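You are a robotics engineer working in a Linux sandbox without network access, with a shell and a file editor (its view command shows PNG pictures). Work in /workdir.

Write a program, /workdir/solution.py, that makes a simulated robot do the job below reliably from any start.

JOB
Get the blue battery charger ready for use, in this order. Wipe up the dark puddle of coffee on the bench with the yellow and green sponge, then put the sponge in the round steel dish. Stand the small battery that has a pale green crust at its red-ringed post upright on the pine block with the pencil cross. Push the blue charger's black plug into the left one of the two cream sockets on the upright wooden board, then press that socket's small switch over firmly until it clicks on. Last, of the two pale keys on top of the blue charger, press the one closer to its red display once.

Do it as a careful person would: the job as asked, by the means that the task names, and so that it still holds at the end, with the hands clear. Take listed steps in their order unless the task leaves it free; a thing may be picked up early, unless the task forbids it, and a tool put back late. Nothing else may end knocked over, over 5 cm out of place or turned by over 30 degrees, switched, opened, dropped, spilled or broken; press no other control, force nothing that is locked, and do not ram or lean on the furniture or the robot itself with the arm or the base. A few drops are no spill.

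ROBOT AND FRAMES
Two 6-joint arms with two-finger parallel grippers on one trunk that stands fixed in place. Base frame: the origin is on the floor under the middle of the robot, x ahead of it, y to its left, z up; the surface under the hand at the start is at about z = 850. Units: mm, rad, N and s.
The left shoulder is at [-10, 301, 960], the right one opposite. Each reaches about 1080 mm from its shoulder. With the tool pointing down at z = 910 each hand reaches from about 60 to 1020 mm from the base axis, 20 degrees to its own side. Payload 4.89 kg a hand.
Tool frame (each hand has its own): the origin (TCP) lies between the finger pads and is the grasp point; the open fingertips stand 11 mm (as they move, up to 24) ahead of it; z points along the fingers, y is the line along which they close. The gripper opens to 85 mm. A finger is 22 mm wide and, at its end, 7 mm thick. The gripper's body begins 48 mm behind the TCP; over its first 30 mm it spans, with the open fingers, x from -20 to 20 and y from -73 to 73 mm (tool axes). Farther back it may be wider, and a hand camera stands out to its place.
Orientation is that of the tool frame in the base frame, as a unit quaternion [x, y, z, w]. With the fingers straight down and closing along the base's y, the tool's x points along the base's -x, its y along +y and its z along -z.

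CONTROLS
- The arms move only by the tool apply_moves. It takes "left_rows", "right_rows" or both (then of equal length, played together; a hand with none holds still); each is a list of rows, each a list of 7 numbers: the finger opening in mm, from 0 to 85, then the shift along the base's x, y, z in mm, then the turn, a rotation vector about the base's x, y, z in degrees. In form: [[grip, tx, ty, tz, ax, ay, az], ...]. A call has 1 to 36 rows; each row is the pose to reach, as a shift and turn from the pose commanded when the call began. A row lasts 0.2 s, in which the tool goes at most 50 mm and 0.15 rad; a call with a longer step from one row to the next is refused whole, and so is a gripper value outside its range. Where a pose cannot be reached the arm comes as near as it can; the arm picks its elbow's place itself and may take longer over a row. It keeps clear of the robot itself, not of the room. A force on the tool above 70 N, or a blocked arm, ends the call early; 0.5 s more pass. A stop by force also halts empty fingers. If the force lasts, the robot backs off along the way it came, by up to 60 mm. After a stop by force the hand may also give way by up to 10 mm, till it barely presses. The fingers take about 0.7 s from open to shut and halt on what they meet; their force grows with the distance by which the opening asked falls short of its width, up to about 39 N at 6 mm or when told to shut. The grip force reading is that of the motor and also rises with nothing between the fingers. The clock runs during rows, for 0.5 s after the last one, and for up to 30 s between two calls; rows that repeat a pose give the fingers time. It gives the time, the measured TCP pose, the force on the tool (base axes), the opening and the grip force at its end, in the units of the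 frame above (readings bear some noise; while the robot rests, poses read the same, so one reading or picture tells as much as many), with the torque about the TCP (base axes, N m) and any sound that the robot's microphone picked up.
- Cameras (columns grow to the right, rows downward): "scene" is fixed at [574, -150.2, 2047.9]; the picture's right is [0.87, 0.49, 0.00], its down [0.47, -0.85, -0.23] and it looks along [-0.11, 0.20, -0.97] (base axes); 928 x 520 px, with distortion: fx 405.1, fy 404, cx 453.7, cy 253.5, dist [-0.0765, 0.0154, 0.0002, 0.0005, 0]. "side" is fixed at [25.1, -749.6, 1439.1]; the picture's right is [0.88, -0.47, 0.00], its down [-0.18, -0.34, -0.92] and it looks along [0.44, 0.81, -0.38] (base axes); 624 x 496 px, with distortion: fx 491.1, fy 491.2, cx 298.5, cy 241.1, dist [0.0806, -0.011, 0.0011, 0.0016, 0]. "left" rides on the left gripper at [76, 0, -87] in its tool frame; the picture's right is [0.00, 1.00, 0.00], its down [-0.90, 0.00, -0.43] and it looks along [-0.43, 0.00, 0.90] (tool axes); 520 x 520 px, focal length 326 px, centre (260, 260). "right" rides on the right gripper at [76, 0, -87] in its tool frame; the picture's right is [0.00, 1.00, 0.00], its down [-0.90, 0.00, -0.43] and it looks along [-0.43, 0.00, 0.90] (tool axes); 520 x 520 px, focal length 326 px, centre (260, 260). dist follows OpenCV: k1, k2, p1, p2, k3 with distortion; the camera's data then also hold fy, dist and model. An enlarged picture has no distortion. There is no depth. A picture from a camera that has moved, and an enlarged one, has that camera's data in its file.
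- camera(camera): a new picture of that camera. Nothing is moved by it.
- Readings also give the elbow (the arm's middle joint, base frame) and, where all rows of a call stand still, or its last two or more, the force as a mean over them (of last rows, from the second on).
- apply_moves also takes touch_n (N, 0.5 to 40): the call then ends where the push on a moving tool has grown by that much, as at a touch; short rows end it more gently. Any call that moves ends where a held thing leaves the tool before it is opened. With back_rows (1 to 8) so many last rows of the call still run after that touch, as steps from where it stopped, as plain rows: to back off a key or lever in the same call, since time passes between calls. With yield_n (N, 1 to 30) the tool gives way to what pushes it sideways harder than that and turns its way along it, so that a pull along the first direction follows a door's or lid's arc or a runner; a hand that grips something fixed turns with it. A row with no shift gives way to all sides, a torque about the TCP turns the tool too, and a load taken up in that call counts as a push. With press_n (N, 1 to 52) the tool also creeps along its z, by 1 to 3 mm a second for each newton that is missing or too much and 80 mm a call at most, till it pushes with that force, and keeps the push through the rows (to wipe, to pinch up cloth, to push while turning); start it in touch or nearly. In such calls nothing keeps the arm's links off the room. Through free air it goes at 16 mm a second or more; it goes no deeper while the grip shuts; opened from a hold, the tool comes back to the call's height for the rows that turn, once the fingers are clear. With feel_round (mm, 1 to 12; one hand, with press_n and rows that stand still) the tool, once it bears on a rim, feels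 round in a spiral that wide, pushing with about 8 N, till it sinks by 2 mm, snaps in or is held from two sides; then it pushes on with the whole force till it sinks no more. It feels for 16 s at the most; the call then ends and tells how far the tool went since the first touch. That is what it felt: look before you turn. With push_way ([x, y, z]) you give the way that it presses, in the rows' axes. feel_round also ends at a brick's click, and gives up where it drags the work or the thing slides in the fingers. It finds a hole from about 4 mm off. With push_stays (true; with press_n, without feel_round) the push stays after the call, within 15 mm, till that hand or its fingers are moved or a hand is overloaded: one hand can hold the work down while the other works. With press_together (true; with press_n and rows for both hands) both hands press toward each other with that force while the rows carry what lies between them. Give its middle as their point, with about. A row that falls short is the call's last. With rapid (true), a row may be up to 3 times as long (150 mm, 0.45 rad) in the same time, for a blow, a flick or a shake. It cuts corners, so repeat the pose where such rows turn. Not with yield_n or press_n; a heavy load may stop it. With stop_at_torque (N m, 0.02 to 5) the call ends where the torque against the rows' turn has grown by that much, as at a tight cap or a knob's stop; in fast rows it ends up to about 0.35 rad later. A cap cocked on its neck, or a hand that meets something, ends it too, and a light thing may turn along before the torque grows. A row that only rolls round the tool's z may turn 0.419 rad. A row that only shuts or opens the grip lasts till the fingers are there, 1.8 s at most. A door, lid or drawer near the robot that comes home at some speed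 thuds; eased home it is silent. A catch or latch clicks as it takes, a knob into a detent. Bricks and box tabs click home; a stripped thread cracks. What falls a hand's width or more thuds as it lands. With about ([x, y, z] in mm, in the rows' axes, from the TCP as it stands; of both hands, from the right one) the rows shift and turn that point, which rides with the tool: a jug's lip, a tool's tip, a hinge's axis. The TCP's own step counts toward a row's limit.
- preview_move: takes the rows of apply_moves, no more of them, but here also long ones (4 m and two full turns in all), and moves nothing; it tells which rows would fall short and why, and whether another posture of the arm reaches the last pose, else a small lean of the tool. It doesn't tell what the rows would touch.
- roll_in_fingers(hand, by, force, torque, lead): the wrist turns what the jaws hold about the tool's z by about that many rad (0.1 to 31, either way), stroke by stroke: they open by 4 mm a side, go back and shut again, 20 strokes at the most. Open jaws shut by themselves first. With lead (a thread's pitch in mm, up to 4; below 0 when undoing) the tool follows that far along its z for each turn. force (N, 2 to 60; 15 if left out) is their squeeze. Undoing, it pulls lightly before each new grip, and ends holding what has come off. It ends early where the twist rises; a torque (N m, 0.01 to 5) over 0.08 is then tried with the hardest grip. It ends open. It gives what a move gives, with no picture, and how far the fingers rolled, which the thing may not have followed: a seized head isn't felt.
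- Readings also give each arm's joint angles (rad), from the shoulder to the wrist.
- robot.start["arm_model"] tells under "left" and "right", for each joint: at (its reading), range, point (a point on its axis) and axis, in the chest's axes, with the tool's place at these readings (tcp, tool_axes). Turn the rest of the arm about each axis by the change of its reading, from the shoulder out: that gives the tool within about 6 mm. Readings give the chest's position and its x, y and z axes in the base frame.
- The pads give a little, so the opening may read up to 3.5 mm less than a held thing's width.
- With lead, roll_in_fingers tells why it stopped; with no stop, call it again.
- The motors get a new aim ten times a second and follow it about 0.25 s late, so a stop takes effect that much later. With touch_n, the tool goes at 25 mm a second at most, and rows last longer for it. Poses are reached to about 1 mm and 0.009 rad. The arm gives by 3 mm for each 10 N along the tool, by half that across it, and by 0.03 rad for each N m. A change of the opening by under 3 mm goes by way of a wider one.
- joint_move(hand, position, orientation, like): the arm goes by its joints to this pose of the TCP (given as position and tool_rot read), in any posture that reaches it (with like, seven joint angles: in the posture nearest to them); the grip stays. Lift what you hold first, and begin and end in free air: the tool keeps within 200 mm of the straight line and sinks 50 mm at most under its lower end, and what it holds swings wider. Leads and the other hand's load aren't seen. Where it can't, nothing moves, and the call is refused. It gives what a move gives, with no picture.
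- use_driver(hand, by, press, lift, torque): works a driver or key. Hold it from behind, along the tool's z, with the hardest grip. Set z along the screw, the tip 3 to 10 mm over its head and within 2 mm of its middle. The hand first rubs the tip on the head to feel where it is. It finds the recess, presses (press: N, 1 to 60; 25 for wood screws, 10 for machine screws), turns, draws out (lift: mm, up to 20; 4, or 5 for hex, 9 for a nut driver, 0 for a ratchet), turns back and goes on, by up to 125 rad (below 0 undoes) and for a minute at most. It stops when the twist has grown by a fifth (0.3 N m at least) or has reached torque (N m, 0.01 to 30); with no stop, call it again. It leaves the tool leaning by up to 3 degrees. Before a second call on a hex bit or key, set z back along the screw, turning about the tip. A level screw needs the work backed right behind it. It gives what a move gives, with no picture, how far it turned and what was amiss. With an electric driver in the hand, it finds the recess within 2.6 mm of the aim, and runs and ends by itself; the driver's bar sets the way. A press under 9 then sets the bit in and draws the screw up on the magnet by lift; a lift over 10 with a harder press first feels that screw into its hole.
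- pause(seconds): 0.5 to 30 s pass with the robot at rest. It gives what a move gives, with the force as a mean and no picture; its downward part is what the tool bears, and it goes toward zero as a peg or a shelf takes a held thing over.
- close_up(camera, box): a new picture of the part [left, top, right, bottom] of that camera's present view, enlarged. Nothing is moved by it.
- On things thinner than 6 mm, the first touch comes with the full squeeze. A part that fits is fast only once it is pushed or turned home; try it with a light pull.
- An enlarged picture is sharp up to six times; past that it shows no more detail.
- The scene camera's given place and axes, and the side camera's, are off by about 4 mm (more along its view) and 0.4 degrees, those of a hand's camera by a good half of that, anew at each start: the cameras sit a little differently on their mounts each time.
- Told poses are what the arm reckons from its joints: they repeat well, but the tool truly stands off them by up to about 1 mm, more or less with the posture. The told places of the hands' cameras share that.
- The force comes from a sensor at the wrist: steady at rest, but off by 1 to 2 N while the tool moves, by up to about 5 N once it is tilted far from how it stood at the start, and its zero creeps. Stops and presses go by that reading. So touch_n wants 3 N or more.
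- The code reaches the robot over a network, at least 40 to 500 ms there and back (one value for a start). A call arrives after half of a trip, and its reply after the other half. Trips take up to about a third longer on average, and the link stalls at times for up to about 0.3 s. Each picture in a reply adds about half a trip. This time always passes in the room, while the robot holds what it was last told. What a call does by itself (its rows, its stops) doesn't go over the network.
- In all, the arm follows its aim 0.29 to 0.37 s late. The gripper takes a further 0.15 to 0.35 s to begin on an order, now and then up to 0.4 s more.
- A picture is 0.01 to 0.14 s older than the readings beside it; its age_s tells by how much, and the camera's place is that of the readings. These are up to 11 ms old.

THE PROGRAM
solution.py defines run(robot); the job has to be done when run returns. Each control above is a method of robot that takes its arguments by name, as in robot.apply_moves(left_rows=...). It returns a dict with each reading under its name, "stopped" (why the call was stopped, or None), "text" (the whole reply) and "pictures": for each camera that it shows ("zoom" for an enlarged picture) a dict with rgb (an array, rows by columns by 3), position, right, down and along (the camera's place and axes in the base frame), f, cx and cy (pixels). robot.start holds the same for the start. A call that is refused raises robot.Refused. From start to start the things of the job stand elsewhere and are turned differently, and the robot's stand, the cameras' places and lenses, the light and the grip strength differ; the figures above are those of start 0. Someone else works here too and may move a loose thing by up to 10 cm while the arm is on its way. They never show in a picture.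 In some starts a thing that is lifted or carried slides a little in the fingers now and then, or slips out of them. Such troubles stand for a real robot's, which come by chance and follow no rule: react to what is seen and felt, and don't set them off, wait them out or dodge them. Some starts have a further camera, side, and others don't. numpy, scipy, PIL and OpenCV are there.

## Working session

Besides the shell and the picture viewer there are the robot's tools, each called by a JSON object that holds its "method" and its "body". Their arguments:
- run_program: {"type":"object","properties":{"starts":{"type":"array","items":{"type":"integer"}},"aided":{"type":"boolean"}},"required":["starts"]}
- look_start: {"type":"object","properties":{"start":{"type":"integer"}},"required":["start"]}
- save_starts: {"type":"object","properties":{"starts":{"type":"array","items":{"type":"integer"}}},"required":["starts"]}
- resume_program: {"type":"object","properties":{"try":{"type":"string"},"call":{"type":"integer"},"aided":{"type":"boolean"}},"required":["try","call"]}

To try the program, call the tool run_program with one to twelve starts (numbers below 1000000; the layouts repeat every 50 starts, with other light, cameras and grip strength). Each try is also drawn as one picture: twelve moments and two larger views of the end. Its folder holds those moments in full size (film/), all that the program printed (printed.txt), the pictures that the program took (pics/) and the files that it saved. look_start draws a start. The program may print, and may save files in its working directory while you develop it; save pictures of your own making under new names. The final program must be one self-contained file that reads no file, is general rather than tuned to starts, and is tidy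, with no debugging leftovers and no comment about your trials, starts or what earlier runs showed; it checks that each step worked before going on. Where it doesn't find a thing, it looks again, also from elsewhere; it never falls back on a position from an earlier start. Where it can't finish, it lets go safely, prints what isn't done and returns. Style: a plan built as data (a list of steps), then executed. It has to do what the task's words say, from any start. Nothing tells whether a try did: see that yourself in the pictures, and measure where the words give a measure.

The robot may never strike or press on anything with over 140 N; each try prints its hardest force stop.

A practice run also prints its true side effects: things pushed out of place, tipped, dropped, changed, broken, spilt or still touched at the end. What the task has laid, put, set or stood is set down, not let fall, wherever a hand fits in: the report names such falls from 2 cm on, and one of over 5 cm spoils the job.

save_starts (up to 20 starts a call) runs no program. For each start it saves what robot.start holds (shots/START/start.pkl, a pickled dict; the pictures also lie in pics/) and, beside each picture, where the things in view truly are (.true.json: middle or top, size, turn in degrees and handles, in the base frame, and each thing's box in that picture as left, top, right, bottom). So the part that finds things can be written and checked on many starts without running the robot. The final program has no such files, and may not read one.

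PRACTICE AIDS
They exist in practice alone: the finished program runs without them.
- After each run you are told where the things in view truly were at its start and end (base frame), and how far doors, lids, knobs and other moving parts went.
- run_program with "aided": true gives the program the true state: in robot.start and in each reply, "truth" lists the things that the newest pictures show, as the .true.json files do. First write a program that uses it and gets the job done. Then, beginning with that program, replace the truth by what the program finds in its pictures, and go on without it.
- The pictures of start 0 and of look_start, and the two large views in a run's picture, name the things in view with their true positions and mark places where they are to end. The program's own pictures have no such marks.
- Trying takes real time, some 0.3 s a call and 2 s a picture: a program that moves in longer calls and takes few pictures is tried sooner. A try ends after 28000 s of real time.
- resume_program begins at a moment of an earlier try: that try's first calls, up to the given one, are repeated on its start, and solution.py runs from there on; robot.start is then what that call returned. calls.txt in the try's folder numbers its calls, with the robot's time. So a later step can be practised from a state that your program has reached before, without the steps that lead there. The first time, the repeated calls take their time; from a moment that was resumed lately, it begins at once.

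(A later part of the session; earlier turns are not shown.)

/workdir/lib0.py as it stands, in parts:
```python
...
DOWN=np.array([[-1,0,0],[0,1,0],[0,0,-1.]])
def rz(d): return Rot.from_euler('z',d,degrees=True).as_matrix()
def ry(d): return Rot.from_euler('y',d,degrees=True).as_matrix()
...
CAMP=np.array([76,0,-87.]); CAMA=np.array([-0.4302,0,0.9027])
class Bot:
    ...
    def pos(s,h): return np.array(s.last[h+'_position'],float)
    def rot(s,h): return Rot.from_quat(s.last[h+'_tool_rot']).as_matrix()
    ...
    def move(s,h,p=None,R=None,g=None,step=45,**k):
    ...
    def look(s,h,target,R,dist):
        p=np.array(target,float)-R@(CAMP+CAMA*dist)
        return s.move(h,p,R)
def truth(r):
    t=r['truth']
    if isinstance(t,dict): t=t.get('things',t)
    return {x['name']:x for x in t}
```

```bash
cd /workdir; ls runs/002_start1 runs/002_start1/pics; cat runs/002_start1/calls.txt | cut -c1-200; head -c 5000 runs/002_start1/printed.txt | cut -c1-2500
```

```text
runs/002_start1:
calls.txt
film
film.png
pics
printed.txt
solution.py

runs/002_start1/pics:
000_left.json
000_left.png
000_right.json
000_right.png
000_scene.json
000_scene.png
000_side.json
000_side.png
003_zoom.json
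003_zoom.png
006_zoom.json
006_zoom.png
010_zoom.json
010_zoom.png
014_zoom.json
014_zoom.png
017_zoom.json
017_zoom.png
021_zoom.json
021_zoom.png
1 2.4 s apply_moves
2 4.9 s apply_moves
3 5.3 s close_up
4 7.7 s apply_moves
5 8.2 s close_up
6 11.0 s apply_moves
7 12.9 s apply_moves
8 13.4 s close_up
9 16.2 s apply_moves
10 19.2 s apply_moves
11 19.7 s close_up
12 22.6 s apply_moves
13 23.0 s close_up
14 25.4 s apply_moves
15 28.5 s apply_moves
16 29.1 s close_up
17 32.2 s apply_moves
[{'name': 'sponge', 'centre': [292.0, 88.0, 866.0], 'corners': [[324.0, 131.0, 853.0], [265.0, 134.0, 853.0], [260.0, 45.0, 879.0], [319.0, 42.0, 853.0]], 'top_z': 882.0}, {'name': 'steel parts dish', 'centre': [397.0, 247.0, 871.0], 'size': [150.0, 146.0, 42.0], 'yaw': 4.0, 'tilt': 0, 'foot_top_z': [850.0, 892.0]}, {'name': 'gate battery', 'centre': [500.0, -292.0, 897.0], 'size': [151.0, 65.0, 94.0], 'yaw': -120.0, 'tilt': 0, 'foot_top_z': [850.0, 944.0]}, {'name': 'marked pine block', 'centre': [334.0, -85.0, 867.0], 'size': [200.0, 90.0, 35.0], 'yaw': 143.0, 'tilt': 0, 'foot_top_z': [850.0, 885.0]}, {'name': 'blue charger plug', 'centre': [499.0, -99.0, 871.0], 'size': [37.0, 50.0, 42.0], 'yaw': -163.0, 'tilt': 1, 'foot_top_z': [850.0, 892.0]}, {'name': 'inner bench outlet', 'centre': [648.0, -300.0, 1003.0], 'size': [72.0, 108.0, 36.0], 'yaw': -90.0, 'tilt': 90, 'foot_top_z': [949.0, 1057.0]}, {'name': 'inner bench outlet switch', 'centre': [625.0, -295.0, 1033.0], 'handles': [[617.0, -292.0, 1033.0]], 'moves': 'turns', 'axis': [0.0, 0.0, 1.0], 'pivot': [636.0, -300.0, 1033.0], 'now': 0.0, 'shut_open': [0.0, 48.0]}, {'name': 'rate key', 'centre': [781.0, 224.0, 940.0], 'handles': [[781.0, 224.0, 942.0]], 'moves': 'slides', 'axis': [0.0, 0.0, -1.0], 'now': -0.0, 'shut_open': [0.0, 2.0]},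 {'name': 'outer bench outlet switch', 'centre': [625.0, -395.0, 1033.0], 'handles': [[617.0, -392.0, 1033.0]], 'moves': 'turns', 'axis': [0.0, 0.0, 1.0], 'pivot': [636.0, -400.0, 1033.0], 'now': 0.0, 'shut_open': [0.0, 48.0]}, {'name': 'cartridge fuse', 'centre': [384.0, -295.0, 857.0], 'size': [51.0, 15.0, 15.0], 'yaw': -105.0, 'tilt': 5, 'foot_top_z': [849.0, 865.0]}, {'name': 'cartridge fuse', 'centre': [384.0, -220.0, 857.0], 'size': [51.0, 15.0, 15.0], 'yaw': -80.0, 'tilt': 5, 'foot_top_z': [849.0, 865.0]}, {'name': 'blue charger mains cord', 'centre': [593.0, 65.0, 882.0], 'corners': [[751.0, 10.0, 873.0], [781.0, 63.0, 875.0], [476.0, 137.0, 854.0], [492.0, -75.0, 880.0]], 'top_z': 924.0}, {'name': 'wood chip', 'centre': [543.0, -95.0, 852.0], 'size': [27.0, 22.0, 4.0], 'yaw': -120.0, 'tilt': 0, 'foot_top_z': [850.0, 854.0]}, {'name': 'alarm battery', 'centre': [510.0, -550.0, 897.0], 'size': [151.0, 65.0, 94.0], 'yaw': -98.0, 'tilt': 0, 'foot_top_z': [850.0, 944.0]}]
t: 4.9
left_position: [349.5, 350.0, 1249.9]
left_tool_rot: [0.0, 1.0, 0.0, -0.001]
left_contact_force: [0.0, 0.1, -0.8]
left_wrist_torque: [-0.01, -0.01, -0.02]
left_opening: 85.1
left_finger_force: 0.1
left_joint angles: [-0.229, -0.475, 0.0, 1.641, 1.166, 1.571, -0.229]
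left_elbow: [-127.1, 369.1, 1338.0]
right_position: [480.3, -98.8, 982.1]
right_tool_rot: [0.001, 1.0, -0.002, 0.0]
right_contact_force: [0.3, -0.2, 0.2]
right_wrist_torque: [0.04, 0.03, 0.0]
right_opening: 85.1
right_finger_force: 0.1
right_joint angles: [0.398, 0.126, 0.0, 1.859, 1.983, 1.573, 0.398]
right_elbow: [106.1, -393.0, 1381.8]
right joints allow a turn about the tool's z of: [2.618, -3.316]
chest position: [-0.0, -0.1, 959.9]
chest axes: [[1.0, 0.0, 0.0], [0.0, 1.0, 0.0], [0.0, 0.0, 1.0]]
dict_keys(['stopped', 'text', 't', 'left_position', 'left_tool_rot', 'left_contact_force', 'left_wrist_torque', 'left_opening', 'left_finger_force', 'left_joint angles', 'left_elbow', 'right_position', 'right_tool_rot', 'right_contact_force', 'right_wrist_torque', 'right_opening', 'right_finger_force', 'right_joint angles', 'right_elbow', "right joints allow a turn about the tool's z of", 'chest position', 'chest axes', 'truth', 'pictures']) dict_keys([])
[{'name': 'sponge', 'centre': [292.0, 88.0, 866.0], 'corners': [[324.0, 131.0, 853.0], [265.0, 134.0, 853.0], [260.0, 45.0, 879.0], [319.0, 42.0, 853.0]], 'top_z': 882.0}, {'name': 'steel parts dish', 'centre': [397.0, 247.0, 871.0], 'size': [150.0, 146.0, 42.0], 'yaw': 4.0, 'tilt': 0, 'foot_top_z': [850.0, 892.0]}, {'name': 'gate battery', 'centre': [500.0, -292.0, 897.0], 'size': [151.0, 65.0, 94.0], 'yaw': -120.0, 'tilt': 0, 'foot_top_z': [850.0, 944.0]}, {'name': 'marked pine block', 'centre': [334.0, -85.0, 867.0], 'size': [200.0, 90.0, 35.0], 'yaw': 143.0, 'tilt': 0, 'foot_top_z': [850.0, 885.0]}, {'name': 'blue charger plug', 'centre': [499.0, -99.0, 871.0], 'size': [37.0, 50.0, 42.0], 'yaw': -163.0, 'tilt': 1, 'foot_top_z': [850.0, 892.0]}, {'name': 'inner bench outlet', 'centre': [648.0, -300.0, 1003.0], 'size': [72.0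, 108.0, 36.0], 'yaw': -90.0, 'tilt': 90, 'foot_top_z': [949.0, 1057.0]}, {'name': 'inner bench outlet switch', 'centre': [625.0, -295.0, 1033.0], 'handles': [[617.0, -292.0, 1033.0]], 'moves': 'turns', 'axis': [0.0, 0.0, 1.0], 'pivot': [636.0, -300.0, 1033.0], 'now': 0.0, 'shut_open': [0.0, 48.0]}, {'name': 'rate key', 'centre': [781.0, 224.0, 940.0], 'handles': [[781.0, 224.0, 942.0]], 'moves': 'slides', 'axis': [0.0, 0.0, -1.0], 'now': -0.0, 'shut_open': [0.0, 2.0]}, {'name': 'wood chip', 'centre': [543.0, -95.0, 852.0], 'size': [27.0, 22.0, 4.0], 'yaw': -120.0, 'tilt': 0, 'foot_top_z': [850.0, 854.0]}, {'nam
```

```bash
cd /workdir; cat > mont.py <<'E'
import sys,glob
from PIL import Image, ImageDraw
def mont(files,out,cols=3,size=None):
    ims=[Image.open(f).convert('RGB') for f in files]
    if size: ims=[m.resize((int(m.width*size/m.height),size),Image.LANCZOS) for m in ims]
    w=max(m.width for m in ims);h=max(m.height for m in ims)
    W=Image.new('RGB',(w*min(cols,len(ims)),h*((len(ims)+cols-1)//cols)))
    for i,m in enumerate(ims):
        ImageDraw.Draw(m).text((3,3),'/'.join(files[i].split('/')[-3:]).replace('pics/',''),fill=(255,255,0))
        W.paste(m,((i%cols)*w,(i//cols)*h))
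    W.save(out)
if __name__=='__main__':
    mont(sys.argv[3:],'v/a.png',int(sys.argv[1]),int(sys.argv[2]) or None)
E
python3 mont.py 3 0 runs/002_start1/pics/*zoom.png
```

```text
(no output)
```

View /workdir/v/a.png

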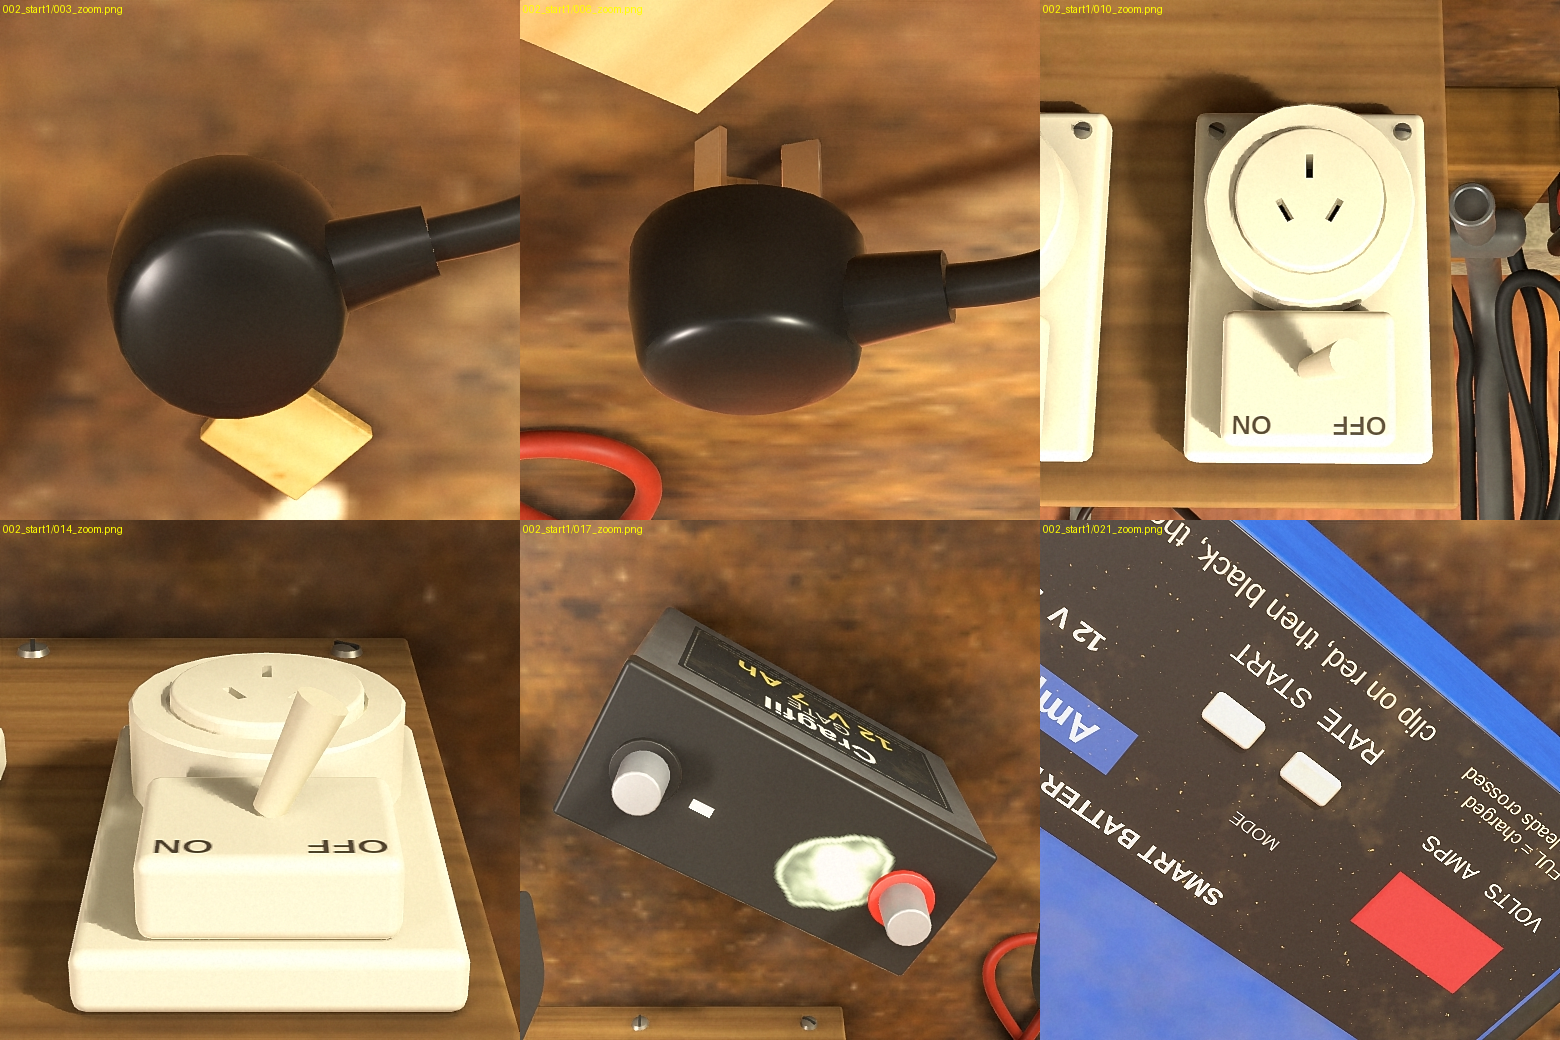

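```bash
cd /workdir; cat > ex2.py <<'E'
import json,pickle
def px(b,h,P):
    R=b.rot(h); c=b.pos(h)+R@CAMP; d=R.T@(np.array(P,float)-c)
    z=d@CAMA; return 260+325.8*d[1]/z, 260+325.8*(d@np.array([-0.9027,0,-0.4302]))/z, z
def run(robot):
    b=Bot(robot); T=truth(robot.start); D={}
    def keep(n,r,cam):
        p=dict(r['pictures'][cam]); p['jpg']=cv2.imencode('.png',p.pop('rgb'))[1]; D[n]=p; T.update(truth(r))
        p['tool']={h:(b.pos(h),b.rot(h)) for h in('left','right')}
    def shot(n,h): keep(n,robot.camera(camera=h),h)
    def zoom(n,h,P,rad):
        u,v,z=px(b,h,P); w=max(44,325.8*rad/z); u=min(max(u,w),520-w); v=min(max(v,w),520-w)
        keep(n,robot.close_up(camera=h,box=[int(u-w),int(v-w),int(u-w)+int(2*w),int(v-w)+int(2*w)]),'zoom')
    def C(n): return np.array(T[n]['centre'])
    b.move('left',[380,330,1300],DOWN); b.move('right',[380,-170,1300],DOWN)
    shot('sl','left'); shot('sr','right'); keep('scene',robot.camera(camera='scene'),'scene')
    so=C('inner bench outlet')
    zoom('socket_far','right',so+[0,-50,0],130)
    b.move('right',[350,-350,1300],DOWN)
    s=C('sponge'); b.move('left',[s[0]+40,s[1],1050],DOWN); shot('sponge','left')
    s=C('steel parts dish'); b.move('left',[s[0]+76,s[1],1080],DOWN); shot('dish','left')
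    b.move('left',[so[0]-200+50,so[1]+385,1050],DOWN); shot('puddle','left')
    k=C('rate key'); b.move('left',[k[0]+20,k[1],1110],DOWN); shot('charger','left')
    b.move('left',[380,400,1250],DOWN)
    s=C('gate battery'); b.move('right',[s[0]+40,s[1],1150],DOWN); shot('battery','right')
    s=C('marked pine block'); b.move('right',[s[0]+76,s[1],1100],DOWN); shot('block','right')
    pl=C('blue charger plug')
    for i,R in enumerate([rz(0)@ry(10)@DOWN,rz(0)@ry(-25)@DOWN,rz(70)@ry(-15)@DOWN,rz(-60)@ry(-15)@DOWN]):
        b.look('right',pl,R,280 if i==0 else 260)
        if i==0: shot('plugwide','right')
        zoom('plug%d'%i,'right',pl,50)
    D['truth']=T
    pickle.dump(D,open('data.pkl','wb'))
E
cat lib0.py ex2.py > solution.py
```

```text
(no output)
```

{"method": "run_program", "body": {"starts": [0,2,3,5,9,10,12,15,18,8], "aided": true}}

```text
start 0: the program ran to its end; ended at 41 s after 29 calls; force stops 0; side effects: sponge was laid on the spill, not wiped over it; picture: runs/003_start0/film.png
truly, at the start (base frame, mm): sponge middle [437.0, -55.0, 866.0]; steel parts dish middle [299.0, 405.0, 871.0], turned 95.0 degrees; gate battery middle [464.0, -241.0, 897.0], turned -94.0 degrees; marked pine block middle [269.0, -74.0, 867.0], turned -105.0 degrees; blue charger plug middle [578.0, -167.0, 872.0], turned -9.0 degrees; inner bench outlet middle [648.0, -300.0, 1003.0], turned -90.0 degrees; inner bench outlet switch middle [625.0, -295.0, 1033.0], turned to 0.0 degrees (shut 0.0, open 48.0); rate key middle [781.0, 224.0, 940.0], slid to -0.0 (shut 0.0, open 2.0)
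truly, at the end (base frame, mm): sponge middle [437.0, -55.0, 866.0]; steel parts dish middle [299.0, 405.0, 871.0], turned 95.0 degrees; gate battery middle [464.0, -241.0, 897.0], turned -94.0 degrees; marked pine block middle [269.0, -74.0, 867.0], turned -105.0 degrees; blue charger plug middle [578.0, -167.0, 872.0], turned -9.0 degrees; inner bench outlet middle [648.0, -300.0, 1003.0], turned -90.0 degrees; inner bench outlet switch middle [625.0, -295.0, 1033.0], turned to 0.0 degrees (shut 0.0, open 48.0); rate key middle [781.0, 224.0, 940.0], slid to -0.0 (shut 0.0, open 2.0); wood chip middle [543.0, -95.0, 852.0], turned -120.0 degrees; blue charger mains cord middle [690.0, -142.0, 873.0]; cartridge fuse middle [384.0, -220.0, 857.0], turned -80.0 degrees; blue charger red clamp lever middle [738.0, -118.0, 859.0], turned to -0.0 degrees (shut 0.0, open 28.0); blue charger black clamp lever middle [723.0, -10.0, 857.0], turned to -0.0 degrees (shut 0.0, open 28.0); blue charger red clamp middle [759.0, -136.0, 859.0], turned 18.0 degrees; blue charger red lead middle [770.0, -85.0, 891.0]; blue charger black clamp middle [740.0, 12.0, 858.0], turned 110.0 degrees
truly, parts that move: inner bench outlet switch turns from 0 (shut) to 48 (open) degrees: 0 at the start, 0 to 0 on the way, 0 at the end; rate key slides from 0 (shut) to 2 (open) mm: -0 at the start, -0 to -0 on the way, -0 at the end; outer bench outlet switch turns from 0 (shut) to 48 (open) degrees: 0 at the start, 0 to 0 on the way, 0 at the end; spray bottle trigger turns from 0 (shut) to 20 (open) degrees: -0 at the start, -0 to -0 on the way, -0 at the end; blue charger black clamp lever turns from 0 (shut) to 28 (open) degrees: -0 at the start, -0 to -0 on the way, -0 at the end; blue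 charger red clamp lever turns from 0 (shut) to 28 (open) degrees: -0 at the start, -0 to -0 on the way, -0 at the end; drill chuck turns from 0 (shut) to 360 (open) degrees: 0 at the start, 0 to 0 on the way, 0 at the end; drill trigger slides from 0 (shut) to 7 (open) mm: -0 at the start, -0 to -0 on the way, -0 at the end

start 2: the program ran to its end; ended at 44 s after 29 calls; force stops 0; side effects: sponge was laid on the spill, not wiped over it; picture: runs/003_start2/film.png
truly, at the start (base frame, mm): sponge middle [388.0, 167.0, 866.0]; steel parts dish middle [297.0, 355.0, 871.0], turned -24.0 degrees; gate battery middle [510.0, -270.0, 897.0], turned -119.0 degrees; marked pine block middle [396.0, -12.0, 867.0], turned -141.0 degrees; blue charger plug middle [554.0, -91.0, 871.0], turned 135.0 degrees; inner bench outlet middle [648.0, -250.0, 1003.0], turned -90.0 degrees; inner bench outlet switch middle [625.0, -245.0, 1033.0], turned to 0.0 degrees (shut 0.0, open 48.0); rate key middle [781.0, 274.0, 940.0], slid to -0.0 (shut 0.0, open 2.0); outer bench outlet switch middle [625.0, -345.0, 1033.0], turned to 0.0 degrees (shut 0.0, open 48.0); cartridge fuse middle [384.0, -170.0, 857.0], turned -80.0 degrees; cartridge fuse middle [384.0, -245.0, 857.0], turned -105.0 degrees; wood chip middle [543.0, -45.0, 852.0], turned -120.0 degrees
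truly, at the end (base frame, mm): sponge middle [388.0, 167.0, 866.0]; steel parts dish middle [297.0, 355.0, 871.0], turned -24.0 degrees; gate battery middle [565.0, -339.0, 897.0], turned -120.0 degrees; marked pine block middle [396.0, -12.0, 867.0], turned -141.0 degrees; blue charger plug middle [554.0, -91.0, 871.0], turned 135.0 degrees; inner bench outlet middle [648.0, -250.0, 1003.0], turned -90.0 degrees; inner bench outlet switch middle [625.0, -245.0, 1033.0], turned to 0.0 degrees (shut 0.0, open 48.0); rate key middle [781.0, 274.0, 940.0], slid to -0.0 (shut 0.0, open 2.0); wood chip middle [543.0, -45.0, 852.0], turned -120.0 degrees; blue charger mains cord middle [721.0, 20.0, 952.0]; cartridge fuse middle [384.0, -170.0, 857.0], turned -80.0 degrees; blue charger black clamp lever middle [723.0, 40.0, 857.0], turned to -0.0 degrees (shut 0.0, open 28.0); blue charger red clamp lever middle [738.0, -68.0, 859.0], turned to -0.0 degrees (shut 0.0, open 28.0); blue charger red lead middle [769.0, -35.0, 890.0]; blue charger red clamp middle [759.0, -86.0, 859.0], turned 18.0 degrees; blue charger black clamp middle [740.0, 62.0, 858.0], turned 110.0 degrees
truly, parts that move: inner bench outlet switch turns from 0 (shut) to 48 (open) degrees: 0 at the start, 0 to 0 on the way, 0 at the end; rate key slides from 0 (shut) to 2 (open) mm: -0 at the start, -0 to -0 on the way, -0 at the end; outer bench outlet switch turns from 0 (shut) to 48 (open) degrees: 0 at the start, 0 to 0 on the way, 0 at the end; start key slides from 0 (shut) to 2 (open) mm: -0 at the start, -0 to -0 on the way, -0 at the end; blue charger black clamp lever turns from 0 (shut) to 28 (open) degrees: -0 at the start, -0 to -0 on the way, -0 at the end; blue charger red clamp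 lever turns from 0 (shut) to 28 (open) degrees: -0 at the start, -0 to -0 on the way, -0 at the end; multimeter dial turns from 0 (shut) to 180 (open) degrees: 0 at the start, 0 to 0 on the way, 0 at the end; ammeter needle turns from 0 (shut) to 80 (open) degrees: -0 at the start, -0 to -0 on the way, -0 at the end

start 3: the program ran to its end; ended at 44 s after 29 calls; force stops 0; side effects: sponge was laid on the spill, not wiped over it; picture: runs/003_start3/film.png
truly, at the start (base frame, mm): sponge middle [284.0, 411.0, 866.0]; steel parts dish middle [448.0, 388.0, 871.0], turned 100.0 degrees; gate battery middle [495.0, -240.0, 897.0], turned -87.0 degrees; marked pine block middle [370.0, -23.0, 867.0], turned 0.0 degrees; blue charger plug middle [553.0, 86.0, 871.0], turned 165.0 degrees; inner bench outlet middle [648.0, -200.0, 1003.0], turned -90.0 degrees; inner bench outlet switch middle [625.0, -195.0, 1033.0], turned to 0.0 degrees (shut 0.0, open 48.0); rate key middle [781.0, 324.0, 940.0], slid to -0.0 (shut 0.0, open 2.0); blue charger mains cord middle [700.0, 186.0, 921.0]; outer bench outlet switch middle [625.0, -295.0, 1033.0], turned to 0.0 degrees (shut 0.0, open 48.0); start key middle [764.0, 303.0, 940.0], slid to -0.0 (shut 0.0, open 2.0); cartridge fuse middle [384.0, -120.0, 857.0], turned -80.0 degrees; cartridge fuse middle [384.0, -195.0, 857.0], turned -105.0 degrees
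truly, at the end (base frame, mm): sponge middle [284.0, 411.0, 866.0]; steel parts dish middle [448.0, 388.0, 871.0], turned 100.0 degrees; gate battery middle [495.0, -240.0, 897.0], turned -87.0 degrees; marked pine block middle [370.0, -23.0, 867.0], turned 0.0 degrees; blue charger plug middle [553.0, 86.0, 871.0], turned 165.0 degrees; inner bench outlet middle [648.0, -200.0, 1003.0], turned -90.0 degrees; inner bench outlet switch middle [625.0, -195.0, 1033.0], turned to 0.0 degrees (shut 0.0, open 48.0); rate key middle [781.0, 324.0, 940.0], slid to -0.0 (shut 0.0, open 2.0); blue charger mains cord middle [700.0, 186.0, 921.0]; wood chip middle [543.0, 5.0, 852.0], turned -120.0 degrees; blue charger black clamp lever middle [723.0, 90.0, 857.0], turned to -0.0 degrees (shut 0.0, open 28.0); blue charger black clamp middle [740.0, 112.0, 858.0], turned 110.0 degrees; start key middle [764.0, 303.0, 940.0], slid to -0.0 (shut 0.0, open 2.0); blue charger red lead middle [770.0, 16.0, 890.0]; blue charger red clamp lever middle [738.0, -18.0, 859.0], turned to -0.0 degrees (shut 0.0, open 28.0); blue charger black lead middle [800.0, 38.0, 880.0]
truly, parts that move: inner bench outlet switch turns from 0 (shut) to 48 (open) degrees: 0 at the start, 0 to 0 on the way, 0 at the end; rate key slides from 0 (shut) to 2 (open) mm: -0 at the start, -0 to -0 on the way, -0 at the end; outer bench outlet switch turns from 0 (shut) to 48 (open) degrees: 0 at the start, 0 to 0 on the way, 0 at the end; start key slides from 0 (shut) to 2 (open) mm: -0 at the start, -0 to -0 on the way, -0 at the end; multimeter dial turns from 0 (shut) to 180 (open) degrees: 0 at the start, 0 to 0 on the way, 0 at the end; blue charger black clamp lever turns from 0 (shut) to 28 (open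) degrees: -0 at the start, -0 to -0 on the way, -0 at the end; blue charger red clamp lever turns from 0 (shut) to 28 (open) degrees: -0 at the start, -0 to -0 on the way, -0 at the end; ammeter needle turns from 0 (shut) to 80 (open) degrees: -0 at the start, -0 to -0 on the way, -0 at the end

start 5: the program ran to its end; ended at 35 s after 29 calls; force stops 0; side effects: sponge was laid on the spill, not wiped over it; picture: runs/003_start5/film.png
truly, at the start (base frame, mm): sponge middle [314.0, 263.0, 866.0]; steel parts dish middle [338.0, 556.0, 871.0], turned -62.0 degrees; gate battery middle [495.0, -240.0, 897.0], turned -87.0 degrees; marked pine block middle [301.0, 17.0, 867.0], turned -16.0 degrees; blue charger plug middle [552.0, 73.0, 869.0], turned -62.0 degrees; inner bench outlet middle [648.0, -200.0, 1003.0], turned -90.0 degrees; inner bench outlet switch middle [625.0, -195.0, 1033.0], turned to 0.0 degrees (shut 0.0, open 48.0); rate key middle [781.0, 324.0, 940.0], slid to -0.0 (shut 0.0, open 2.0); outer bench outlet switch middle [625.0, -295.0, 1033.0], turned to 0.0 degrees (shut 0.0, open 48.0); cartridge fuse middle [384.0, -120.0, 857.0], turned -80.0 degrees; cartridge fuse middle [384.0, -195.0, 857.0], turned -105.0 degrees
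truly, at the end (base frame, mm): sponge middle [314.0, 263.0, 866.0]; steel parts dish middle [338.0, 556.0, 871.0], turned -62.0 degrees; gate battery middle [495.0, -240.0, 897.0], turned -87.0 degrees; marked pine block middle [301.0, 17.0, 867.0], turned -16.0 degrees; blue charger plug middle [552.0, 73.0, 869.0], turned -62.0 degrees; inner bench outlet middle [648.0, -200.0, 1003.0], turned -90.0 degrees; inner bench outlet switch middle [625.0, -195.0, 1033.0], turned to 0.0 degrees (shut 0.0, open 48.0); rate key middle [781.0, 324.0, 940.0], slid to -0.0 (shut 0.0, open 2.0); wood chip middle [543.0, 5.0, 852.0], turned -120.0 degrees; blue charger mains cord middle [647.0, 36.0, 864.0]; blue charger black clamp lever middle [723.0, 90.0, 857.0], turned to -0.0 degrees (shut 0.0, open 28.0); blue charger black clamp middle [740.0, 112.0, 858.0], turned 110.0 degrees; blue charger red lead middle [770.0, 15.0, 891.0]; start key middle [764.0, 303.0, 940.0], slid to -0.0 (shut 0.0, open 2.0); blue charger red clamp lever middle [738.0, -18.0, 858.0], turned to -0.0 degrees (shut 0.0, open 28.0); cartridge fuse middle [384.0, -120.0, 857.0], turned -80.0 degrees
truly, parts that move: inner bench outlet switch turns from 0 (shut) to 48 (open) degrees: 0 at the start, 0 to 0 on the way, 0 at the end; rate key slides from 0 (shut) to 2 (open) mm: -0 at the start, -0 to -0 on the way, -0 at the end; outer bench outlet switch turns from 0 (shut) to 48 (open) degrees: 0 at the start, 0 to 0 on the way, 0 at the end; spray bottle trigger turns from 0 (shut) to 20 (open) degrees: -0 at the start, -0 to -0 on the way, -0 at the end; start key slides from 0 (shut) to 2 (open) mm: -0 at the start, -0 to -0 on the way, -0 at the end; drill trigger slides from 0 (shut) to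 7 (open) mm: -0 at the start, -0 to -0 on the way, -0 at the end; drill chuck turns from 0 (shut) to 360 (open) degrees: 0 at the start, 0 to 0 on the way, 0 at the end; blue charger black clamp lever turns from 0 (shut) to 28 (open) degrees: -0 at the start, -0 to -0 on the way, -0 at the end

start 9: the program ran to its end; ended at 41 s after 29 calls; force stops 0; side effects: sponge was laid on the spill, not wiped over it; picture: runs/003_start9/film.png
truly, at the start (base frame, mm): sponge middle [446.0, -70.0, 866.0]; steel parts dish middle [477.0, 260.0, 871.0], turned -162.0 degrees; gate battery middle [505.0, -275.0, 897.0], turned -66.0 degrees; marked pine block middle [287.0, -61.0, 867.0], turned 114.0 degrees; blue charger plug middle [542.0, -42.0, 871.0], turned 150.0 degrees; inner bench outlet middle [648.0, -300.0, 1003.0], turned -90.0 degrees; inner bench outlet switch middle [625.0, -295.0, 1033.0], turned to 0.0 degrees (shut 0.0, open 48.0); rate key middle [781.0, 224.0, 940.0], slid to -0.0 (shut 0.0, open 2.0); outer bench outlet switch middle [625.0, -395.0, 1033.0], turned to 0.0 degrees (shut 0.0, open 48.0)
truly, at the end (base frame, mm): sponge middle [446.0, -70.0, 866.0]; steel parts dish middle [477.0, 260.0, 871.0], turned -162.0 degrees; gate battery middle [505.0, -275.0, 897.0], turned -66.0 degrees; marked pine block middle [287.0, -61.0, 867.0], turned 114.0 degrees; blue charger plug middle [542.0, -42.0, 871.0], turned 150.0 degrees; inner bench outlet middle [648.0, -300.0, 1003.0], turned -90.0 degrees; inner bench outlet switch middle [625.0, -295.0, 1033.0], turned to 0.0 degrees (shut 0.0, open 48.0); rate key middle [781.0, 224.0, 940.0], slid to -0.0 (shut 0.0, open 2.0); wood chip middle [543.0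, -95.0, 852.0], turned -120.0 degrees; blue charger mains cord middle [698.0, 90.0, 917.0]; blue charger black clamp lever middle [723.0, -10.0, 857.0], turned to -0.0 degrees (shut 0.0, open 28.0); blue charger black clamp middle [740.0, 12.0, 858.0], turned 110.0 degrees; cartridge fuse middle [384.0, -220.0, 857.0], turned -80.0 degrees; blue charger red lead middle [770.0, -84.0, 890.0]; blue charger red clamp lever middle [738.0, -118.0, 859.0], turned to -0.0 degrees (shut 0.0, open 28.0); start key middle [764.0, 203.0, 940.0], slid to -0.0 (shut 0.0, open 2.0)
truly, parts that move: inner bench outlet switch turns from 0 (shut) to 48 (open) degrees: 0 at the start, 0 to 0 on the way, 0 at the end; rate key slides from 0 (shut) to 2 (open) mm: -0 at the start, -0 to -0 on the way, -0 at the end; outer bench outlet switch turns from 0 (shut) to 48 (open) degrees: 0 at the start, 0 to 0 on the way, 0 at the end; spray bottle trigger turns from 0 (shut) to 20 (open) degrees: -0 at the start, -0 to -0 on the way, -0 at the end; blue charger black clamp lever turns from 0 (shut) to 28 (open) degrees: -0 at the start, -0 to -0 on the way, -0 at the end; blue charger red clamp lever turns from 0 (shut) to 28 (open) degrees: -0 at the start, -0 to -0 on the way, -0 at the end; start key slides from 0 (shut) to 2 (open) mm: -0 at the start, -0 to -0 on the way, -0 at the end; multimeter dial turns from 0 (shut) to 180 (open) degrees: 0 at the start, 0 to 0 on the way, 0 at the end

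start 10: the program ran to its end; ended at 43 s after 29 calls; force stops 0; side effects: sponge was laid on the spill, not wiped over it; picture: runs/003_start10/film.png
truly, at the start (base frame, mm): sponge middle [415.0, -68.0, 866.0]; steel parts dish middle [379.0, 413.0, 871.0], turned -84.0 degrees; gate battery middle [509.0, -325.0, 897.0], turned 126.0 degrees; marked pine block middle [278.0, -61.0, 867.0], turned -94.0 degrees; blue charger plug middle [536.0, -48.0, 873.0], turned -17.0 degrees; inner bench outlet middle [648.0, -300.0, 1003.0], turned -90.0 degrees; inner bench outlet switch middle [625.0, -295.0, 1033.0], turned to 0.0 degrees (shut 0.0, open 48.0); rate key middle [781.0, 224.0, 940.0], slid to -0.0 (shut 0.0, open 2.0); outer bench outlet switch middle [625.0, -395.0, 1033.0], turned to 0.0 degrees (shut 0.0, open 48.0)
truly, at the end (base frame, mm): sponge middle [415.0, -68.0, 866.0]; steel parts dish middle [379.0, 413.0, 871.0], turned -84.0 degrees; gate battery middle [509.0, -325.0, 897.0], turned 126.0 degrees; marked pine block middle [278.0, -61.0, 867.0], turned -94.0 degrees; blue charger plug middle [536.0, -48.0, 873.0], turned -17.0 degrees; inner bench outlet middle [648.0, -300.0, 1003.0], turned -90.0 degrees; inner bench outlet switch middle [625.0, -295.0, 1033.0], turned to 0.0 degrees (shut 0.0, open 48.0); rate key middle [781.0, 224.0, 940.0], slid to -0.0 (shut 0.0, open 2.0); wood chip middle [543.0, -95.0, 852.0], turned -120.0 degrees; blue charger mains cord middle [659.0, -88.0, 869.0]; blue charger black clamp lever middle [723.0, -10.0, 857.0], turned to -0.0 degrees (shut 0.0, open 28.0); blue charger black clamp middle [740.0, 12.0, 858.0], turned 110.0 degrees; cartridge fuse middle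 [384.0, -220.0, 857.0], turned -80.0 degrees; blue charger red clamp lever middle [738.0, -118.0, 858.0], turned to -0.0 degrees (shut 0.0, open 28.0); blue charger red lead middle [770.0, -85.0, 891.0]; blue charger red clamp middle [759.0, -136.0, 859.0], turned 17.0 degrees
truly, parts that move: inner bench outlet switch turns from 0 (shut) to 48 (open) degrees: 0 at the start, 0 to 0 on the way, 0 at the end; rate key slides from 0 (shut) to 2 (open) mm: -0 at the start, -0 to -0 on the way, -0 at the end; outer bench outlet switch turns from 0 (shut) to 48 (open) degrees: 0 at the start, 0 to 0 on the way, 0 at the end; spray bottle trigger turns from 0 (shut) to 20 (open) degrees: -0 at the start, -0 to -0 on the way, -0 at the end; blue charger black clamp lever turns from 0 (shut) to 28 (open) degrees: -0 at the start, -0 to -0 on the way, -0 at the end; blue charger red clamp lever turns from 0 (shut) to 28 (open) degrees: -0 at the start, -0 to -0 on the way, -0 at the end; drill trigger slides from 0 (shut) to 7 (open) mm: -0 at the start, -0 to -0 on the way, -0 at the end; drill chuck turns from 0 (shut) to 360 (open) degrees: 0 at the start, 0 to 0 on the way, 0 at the end

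start 12: the program ran to its end; ended at 33 s after 29 calls; force stops 0; side effects: sponge was laid on the spill, not wiped over it; picture: runs/003_start12/film.png
truly, at the start (base frame, mm): sponge middle [317.0, 116.0, 866.0]; steel parts dish middle [530.0, 293.0, 871.0], turned 49.0 degrees; gate battery middle [506.0, -255.0, 897.0], turned 90.0 degrees; marked pine block middle [390.0, -21.0, 867.0], turned 177.0 degrees; blue charger plug middle [559.0, -10.0, 875.0], turned -91.0 degrees; inner bench outlet middle [698.0, -300.0, 1003.0], turned -90.0 degrees; inner bench outlet switch middle [675.0, -295.0, 1033.0], turned to 0.0 degrees (shut 0.0, open 48.0); rate key middle [831.0, 224.0, 940.0], slid to -0.0 (shut 0.0, open 2.0); cartridge fuse middle [434.0, -220.0, 857.0], turned -80.0 degrees
truly, at the end (base frame, mm): sponge middle [317.0, 116.0, 866.0]; steel parts dish middle [530.0, 293.0, 871.0], turned 49.0 degrees; gate battery middle [506.0, -255.0, 897.0], turned 90.0 degrees; marked pine block middle [390.0, -21.0, 867.0], turned 177.0 degrees; blue charger plug middle [559.0, -10.0, 875.0], turned -91.0 degrees; inner bench outlet middle [698.0, -300.0, 1003.0], turned -90.0 degrees; inner bench outlet switch middle [675.0, -295.0, 1033.0], turned to 0.0 degrees (shut 0.0, open 48.0); rate key middle [831.0, 224.0, 940.0], slid to -0.0 (shut 0.0, open 2.0); wood chip middle [593.0, -95.0, 852.0], turned -120.0 degrees; blue charger mains cord middle [689.0, -54.0, 868.0]; blue charger black clamp lever middle [773.0, -10.0, 857.0], turned to -0.0 degrees (shut 0.0, open 28.0); blue charger black clamp middle [790.0, 12.0, 858.0], turned 110.0 degrees; cartridge fuse middle [434.0, -220.0, 857.0], turned -80.0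 degrees; start key middle [814.0, 203.0, 940.0], slid to -0.0 (shut 0.0, open 2.0); blue charger red lead middle [820.0, -85.0, 891.0]; blue charger red clamp lever middle [788.0, -118.0, 859.0], turned to -0.0 degrees (shut 0.0, open 28.0)
truly, parts that move: inner bench outlet switch turns from 0 (shut) to 48 (open) degrees: 0 at the start, 0 to 0 on the way, 0 at the end; rate key slides from 0 (shut) to 2 (open) mm: -0 at the start, -0 to -0 on the way, -0 at the end; outer bench outlet switch turns from 0 (shut) to 48 (open) degrees: 0 at the start, 0 to 0 on the way, 0 at the end; spray bottle trigger turns from 0 (shut) to 20 (open) degrees: -0 at the start, -0 to -0 on the way, -0 at the end; start key slides from 0 (shut) to 2 (open) mm: -0 at the start, -0 to -0 on the way, -0 at the end; multimeter dial turns from 0 (shut) to 180 (open) degrees: 0 at the start, 0 to 0 on the way, 0 at the end; blue charger black clamp lever turns from 0 (shut) to 28 (open) degrees: -0 at the start, -0 to -0 on the way, -0 at the end; blue charger red clamp lever turns from 0 (shut) to 28 (open) degrees: -0 at the start, -0 to -0 on the way, -0 at the end

start 15: the program ran to its end; ended at 46 s after 29 calls; force stops 0; side effects: sponge was laid on the spill, not wiped over it; picture: runs/003_start15/film.png
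truly, at the start (base frame, mm): sponge middle [327.0, 192.0, 866.0]; steel parts dish middle [363.0, 520.0, 871.0], turned -176.0 degrees; gate battery middle [456.0, -201.0, 897.0], turned -88.0 degrees; marked pine block middle [324.0, 53.0, 867.0], turned 167.0 degrees; blue charger plug middle [531.0, 24.0, 870.0], turned -130.0 degrees; inner bench outlet middle [648.0, -200.0, 1003.0], turned -90.0 degrees; inner bench outlet switch middle [625.0, -195.0, 1033.0], turned to 0.0 degrees (shut 0.0, open 48.0); rate key middle [781.0, 324.0, 940.0], slid to -0.0 (shut 0.0, open 2.0); outer bench outlet switch middle [625.0, -295.0, 1033.0], turned to 0.0 degrees (shut 0.0, open 48.0); cartridge fuse middle [384.0, -120.0, 857.0], turned -80.0 degrees; cartridge fuse middle [384.0, -195.0, 857.0], turned -105.0 degrees
truly, at the end (base frame, mm): sponge middle [327.0, 192.0, 866.0]; steel parts dish middle [363.0, 520.0, 871.0], turned -176.0 degrees; gate battery middle [456.0, -201.0, 897.0], turned -88.0 degrees; marked pine block middle [324.0, 53.0, 867.0], turned 167.0 degrees; blue charger plug middle [531.0, 24.0, 870.0], turned -130.0 degrees; inner bench outlet middle [648.0, -200.0, 1003.0], turned -90.0 degrees; inner bench outlet switch middle [625.0, -195.0, 1033.0], turned to 0.0 degrees (shut 0.0, open 48.0); rate key middle [781.0, 324.0, 940.0], slid to -0.0 (shut 0.0, open 2.0); wood chip middle [547.0, -2.0, 852.0], turned -135.0 degrees; blue charger mains cord middle [631.0, 36.0, 864.0]; blue charger black clamp lever middle [723.0, 90.0, 857.0], turned to -0.0 degrees (shut 0.0, open 28.0); cartridge fuse middle [384.0, -120.0, 857.0], turned -80.0 degrees; blue charger black clamp middle [740.0, 112.0, 858.0], turned 110.0 degrees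; blue charger red clamp lever middle [738.0, -18.0, 858.0], turned to -0.0 degrees (shut 0.0, open 28.0); blue charger red lead middle [770.0, 15.0, 891.0]; blue charger red clamp middle [759.0, -36.0, 859.0], turned 17.0 degrees
truly, parts that move: inner bench outlet switch turns from 0 (shut) to 48 (open) degrees: 0 at the start, 0 to 0 on the way, 0 at the end; rate key slides from 0 (shut) to 2 (open) mm: -0 at the start, -0 to -0 on the way, -0 at the end; outer bench outlet switch turns from 0 (shut) to 48 (open) degrees: 0 at the start, 0 to 0 on the way, 0 at the end; spray bottle trigger turns from 0 (shut) to 20 (open) degrees: -0 at the start, -0 to -0 on the way, -0 at the end; blue charger black clamp lever turns from 0 (shut) to 28 (open) degrees: -0 at the start, -0 to -0 on the way, -0 at the end; start key slides from 0 (shut) to 2 (open) mm: -0 at the start, -0 to -0 on the way, -0 at the end; drill trigger slides from 0 (shut) to 7 (open) mm: -0 at the start, -0 to -0 on the way, -0 at the end; drill chuck turns from 0 (shut) to 360 (open) degrees: 0 at the start, 0 to 0 on the way, 0 at the end

start 18: the program ran to its end; ended at 42 s after 29 calls; force stops 0; side effects: sponge was laid on the spill, not wiped over it; picture: runs/003_start18/film.png
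truly, at the start (base frame, mm): sponge middle [387.0, 257.0, 866.0]; steel parts dish middle [365.0, 530.0, 871.0], turned -85.0 degrees; gate battery middle [493.0, -216.0, 897.0], turned 49.0 degrees; marked pine block middle [368.0, 80.0, 867.0], turned 74.0 degrees; blue charger plug middle [570.0, 78.0, 869.0], turned -51.0 degrees; inner bench outlet middle [648.0, -200.0, 1003.0], turned -90.0 degrees; inner bench outlet switch middle [625.0, -195.0, 1033.0], turned to 0.0 degrees (shut 0.0, open 48.0); rate key middle [781.0, 324.0, 940.0], slid to -0.0 (shut 0.0, open 2.0); cartridge fuse middle [384.0, -120.0, 857.0], turned -80.0 degrees; outer bench outlet switch middle [625.0, -295.0, 1033.0], turned to 0.0 degrees (shut 0.0, open 48.0); cartridge fuse middle [384.0, -195.0, 857.0], turned -105.0 degrees; wood chip middle [543.0, 5.0, 852.0], turned -120.0 degrees
truly, at the end (base frame, mm): sponge middle [387.0, 257.0, 866.0]; steel parts dish middle [365.0, 530.0, 871.0], turned -85.0 degrees; gate battery middle [493.0, -216.0, 897.0], turned 49.0 degrees; marked pine block middle [368.0, 80.0, 867.0], turned 74.0 degrees; blue charger plug middle [570.0, 78.0, 869.0], turned -51.0 degrees; inner bench outlet middle [648.0, -200.0, 1003.0], turned -90.0 degrees; inner bench outlet switch middle [625.0, -195.0, 1033.0], turned to 0.0 degrees (shut 0.0, open 48.0); rate key middle [781.0, 324.0, 940.0], slid to -0.0 (shut 0.0, open 2.0); wood chip middle [543.0, 5.0, 852.0], turned -120.0 degrees; blue charger mains cord middle [651.0, 38.0, 864.0]; blue charger black clamp lever middle [723.0, 90.0, 857.0], turned to -0.0 degrees (shut 0.0, open 28.0); blue charger black clamp middle [740.0, 112.0, 858.0], turned 110.0 degrees; start key middle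 [764.0, 303.0, 940.0], slid to -0.0 (shut 0.0, open 2.0); blue charger red lead middle [770.0, 15.0, 891.0]; blue charger red clamp lever middle [738.0, -18.0, 858.0], turned to -0.0 degrees (shut 0.0, open 28.0); blue charger black lead middle [800.0, 38.0, 879.0]
truly, parts that move: inner bench outlet switch turns from 0 (shut) to 48 (open) degrees: 0 at the start, 0 to 0 on the way, 0 at the end; rate key slides from 0 (shut) to 2 (open) mm: -0 at the start, -0 to -0 on the way, -0 at the end; outer bench outlet switch turns from 0 (shut) to 48 (open) degrees: 0 at the start, 0 to 0 on the way, 0 at the end; spray bottle trigger turns from 0 (shut) to 20 (open) degrees: -0 at the start, -0 to -0 on the way, -0 at the end; start key slides from 0 (shut) to 2 (open) mm: -0 at the start, -0 to -0 on the way, -0 at the end; blue charger black clamp lever turns from 0 (shut) to 28 (open) degrees: -0 at the start, -0 to -0 on the way, -0 at the end; drill trigger slides from 0 (shut) to 7 (open) mm: -0 at the start, -0 to -0 on the way, -0 at the end; drill chuck turns from 0 (shut) to 360 (open) degrees: 0 at the start, 0 to 0 on the way, 0 at the end

start 8: the program ran to its end; ended at 34 s after 29 calls; force stops 0; side effects: sponge was laid on the spill, not wiped over it; picture: runs/003_start8/film.png
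truly, at the start (base frame, mm): sponge middle [394.0, 221.0, 866.0]; steel parts dish middle [315.0, 524.0, 871.0], turned 143.0 degrees; gate battery middle [496.0, -120.0, 897.0], turned -104.0 degrees; marked pine block middle [332.0, 61.0, 867.0], turned -154.0 degrees; blue charger plug middle [498.0, 4.0, 871.0], turned 176.0 degrees; inner bench outlet middle [648.0, -200.0, 1003.0], turned -90.0 degrees; inner bench outlet switch middle [625.0, -195.0, 1033.0], turned to 0.0 degrees (shut 0.0, open 48.0); rate key middle [781.0, 324.0, 940.0], slid to -0.0 (shut 0.0, open 2.0); outer bench outlet switch middle [625.0, -295.0, 1033.0], turned to 0.0 degrees (shut 0.0, open 48.0)
truly, at the end (base frame, mm): sponge middle [394.0, 221.0, 866.0]; steel parts dish middle [315.0, 524.0, 871.0], turned 143.0 degrees; gate battery middle [496.0, -120.0, 897.0], turned -104.0 degrees; marked pine block middle [332.0, 61.0, 867.0], turned -154.0 degrees; blue charger plug middle [498.0, 4.0, 871.0], turned 176.0 degrees; inner bench outlet middle [648.0, -200.0, 1003.0], turned -90.0 degrees; inner bench outlet switch middle [625.0, -195.0, 1033.0], turned to 0.0 degrees (shut 0.0, open 48.0); rate key middle [781.0, 324.0, 940.0], slid to -0.0 (shut 0.0, open 2.0); wood chip middle [543.0, 5.0, 852.0], turned -120.0 degrees; blue charger mains cord middle [618.0, 169.0, 889.0]; cartridge fuse middle [384.0, -120.0, 857.0], turned -80.0 degrees; blue charger black clamp lever middle [723.0, 90.0, 857.0], turned to -0.0 degrees (shut 0.0, open 28.0); cartridge fuse middle [384.0, -195.0, 857.0], turned -105.0 degrees; blue charger black clamp middle [740.0, 112.0, 858.0], turned 110.0 degrees; blue charger red clamp lever middle [738.0, -18.0, 859.0], turned to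 -0.0 degrees (shut 0.0, open 28.0); blue charger red lead middle [770.0, 16.0, 890.0]
truly, parts that move: inner bench outlet switch turns from 0 (shut) to 48 (open) degrees: 0 at the start, 0 to 0 on the way, 0 at the end; rate key slides from 0 (shut) to 2 (open) mm: -0 at the start, -0 to -0 on the way, -0 at the end; outer bench outlet switch turns from 0 (shut) to 48 (open) degrees: 0 at the start, 0 to 0 on the way, 0 at the end; spray bottle trigger turns from 0 (shut) to 20 (open) degrees: -0 at the start, -0 to -0 on the way, -0 at the end; start key slides from 0 (shut) to 2 (open) mm: -0 at the start, -0 to -0 on the way, -0 at the end; blue charger black clamp lever turns from 0 (shut) to 28 (open) degrees: -0 at the start, -0 to -0 on the way, -0 at the end; drill trigger slides from 0 (shut) to 7 (open) mm: -0 at the start, -0 to -0 on the way, -0 at the end; drill chuck turns from 0 (shut) to 360 (open) degrees: 0 at the start, 0 to 0 on the way, 0 at the end
```

```bash
cd /workdir; ls runs runs/*start0
```

```text
runs:
002_start1
003_start0
003_start10
003_start12
003_start15
003_start18
003_start2
003_start3
003_start5
003_start8
003_start9

runs/003_start0:
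calls.txt
data.pkl
film
film.png
pics
printed.txt
solution.py
```

```bash
cd /workdir; cat > dat.py <<'E'
import pickle,glob,cv2,numpy as np
from PIL import Image
def load(d):
    D=pickle.load(open(d+'/data.pkl','rb'))
    for k,p in D.items():
        if isinstance(p,dict) and 'jpg' in p: p['rgb']=cv2.imdecode(p.pop('jpg'),1)
    return D
def tile(ims,cols,size=None,out='v/a.png',labels=None):
    ims=[np.ascontiguousarray(m if m.ndim==3 else np.dstack([m]*3)).astype(np.uint8) for m in ims]
    if size: ims=[cv2.resize(m,(int(m.shape[1]*size/m.shape[0]),size),interpolation=cv2.INTER_AREA) for m in ims]
    h=max(m.shape[0] for m in ims);w=max(m.shape[1] for m in ims)
    W=np.zeros((h*((len(ims)+cols-1)//cols),w*cols,3),np.uint8)
    for i,m in enumerate(ims):
        m=m.copy()
        if labels: cv2.putText(m,str(labels[i]),(3,14),0,.5,(0,255,255),1)
        W[(i//cols)*h:(i//cols)*h+m.shape[0],(i%cols)*w:(i%cols)*w+m.shape[1]]=m
    Image.fromarray(W).save(out)
S=[0,2,3,5,8,9,10,12,15,18]
E
python3 -c "
from dat import *
ims=[];L=[]
for s in S:
    D=load(f'runs/003_start{s}')
    for i in range(4): ims.append(D['plug%d'%i]['rgb']); L.append(f'{s} t{D[\"truth\"][\"blue charger plug\"][\"tilt\"]}')
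tile(ims,8,240,labels=L)
print({k:v for k,v in D['socket_far'].items() if k not in('rgb','tool')})
"
```

```text
{'position': array([ 304. , -169.3, 1387.6]), 'right': array([-6.e-04,  1.e+00, -8.e-04]), 'down': array([9.031e-01, 9.000e-04, 4.296e-01]), 'along': array([ 4.296e-01, -5.000e-04, -9.031e-01]), 'f': 990.7, 'cx': 425.7, 'cy': -30.4, 'age_s': 0.097}
```

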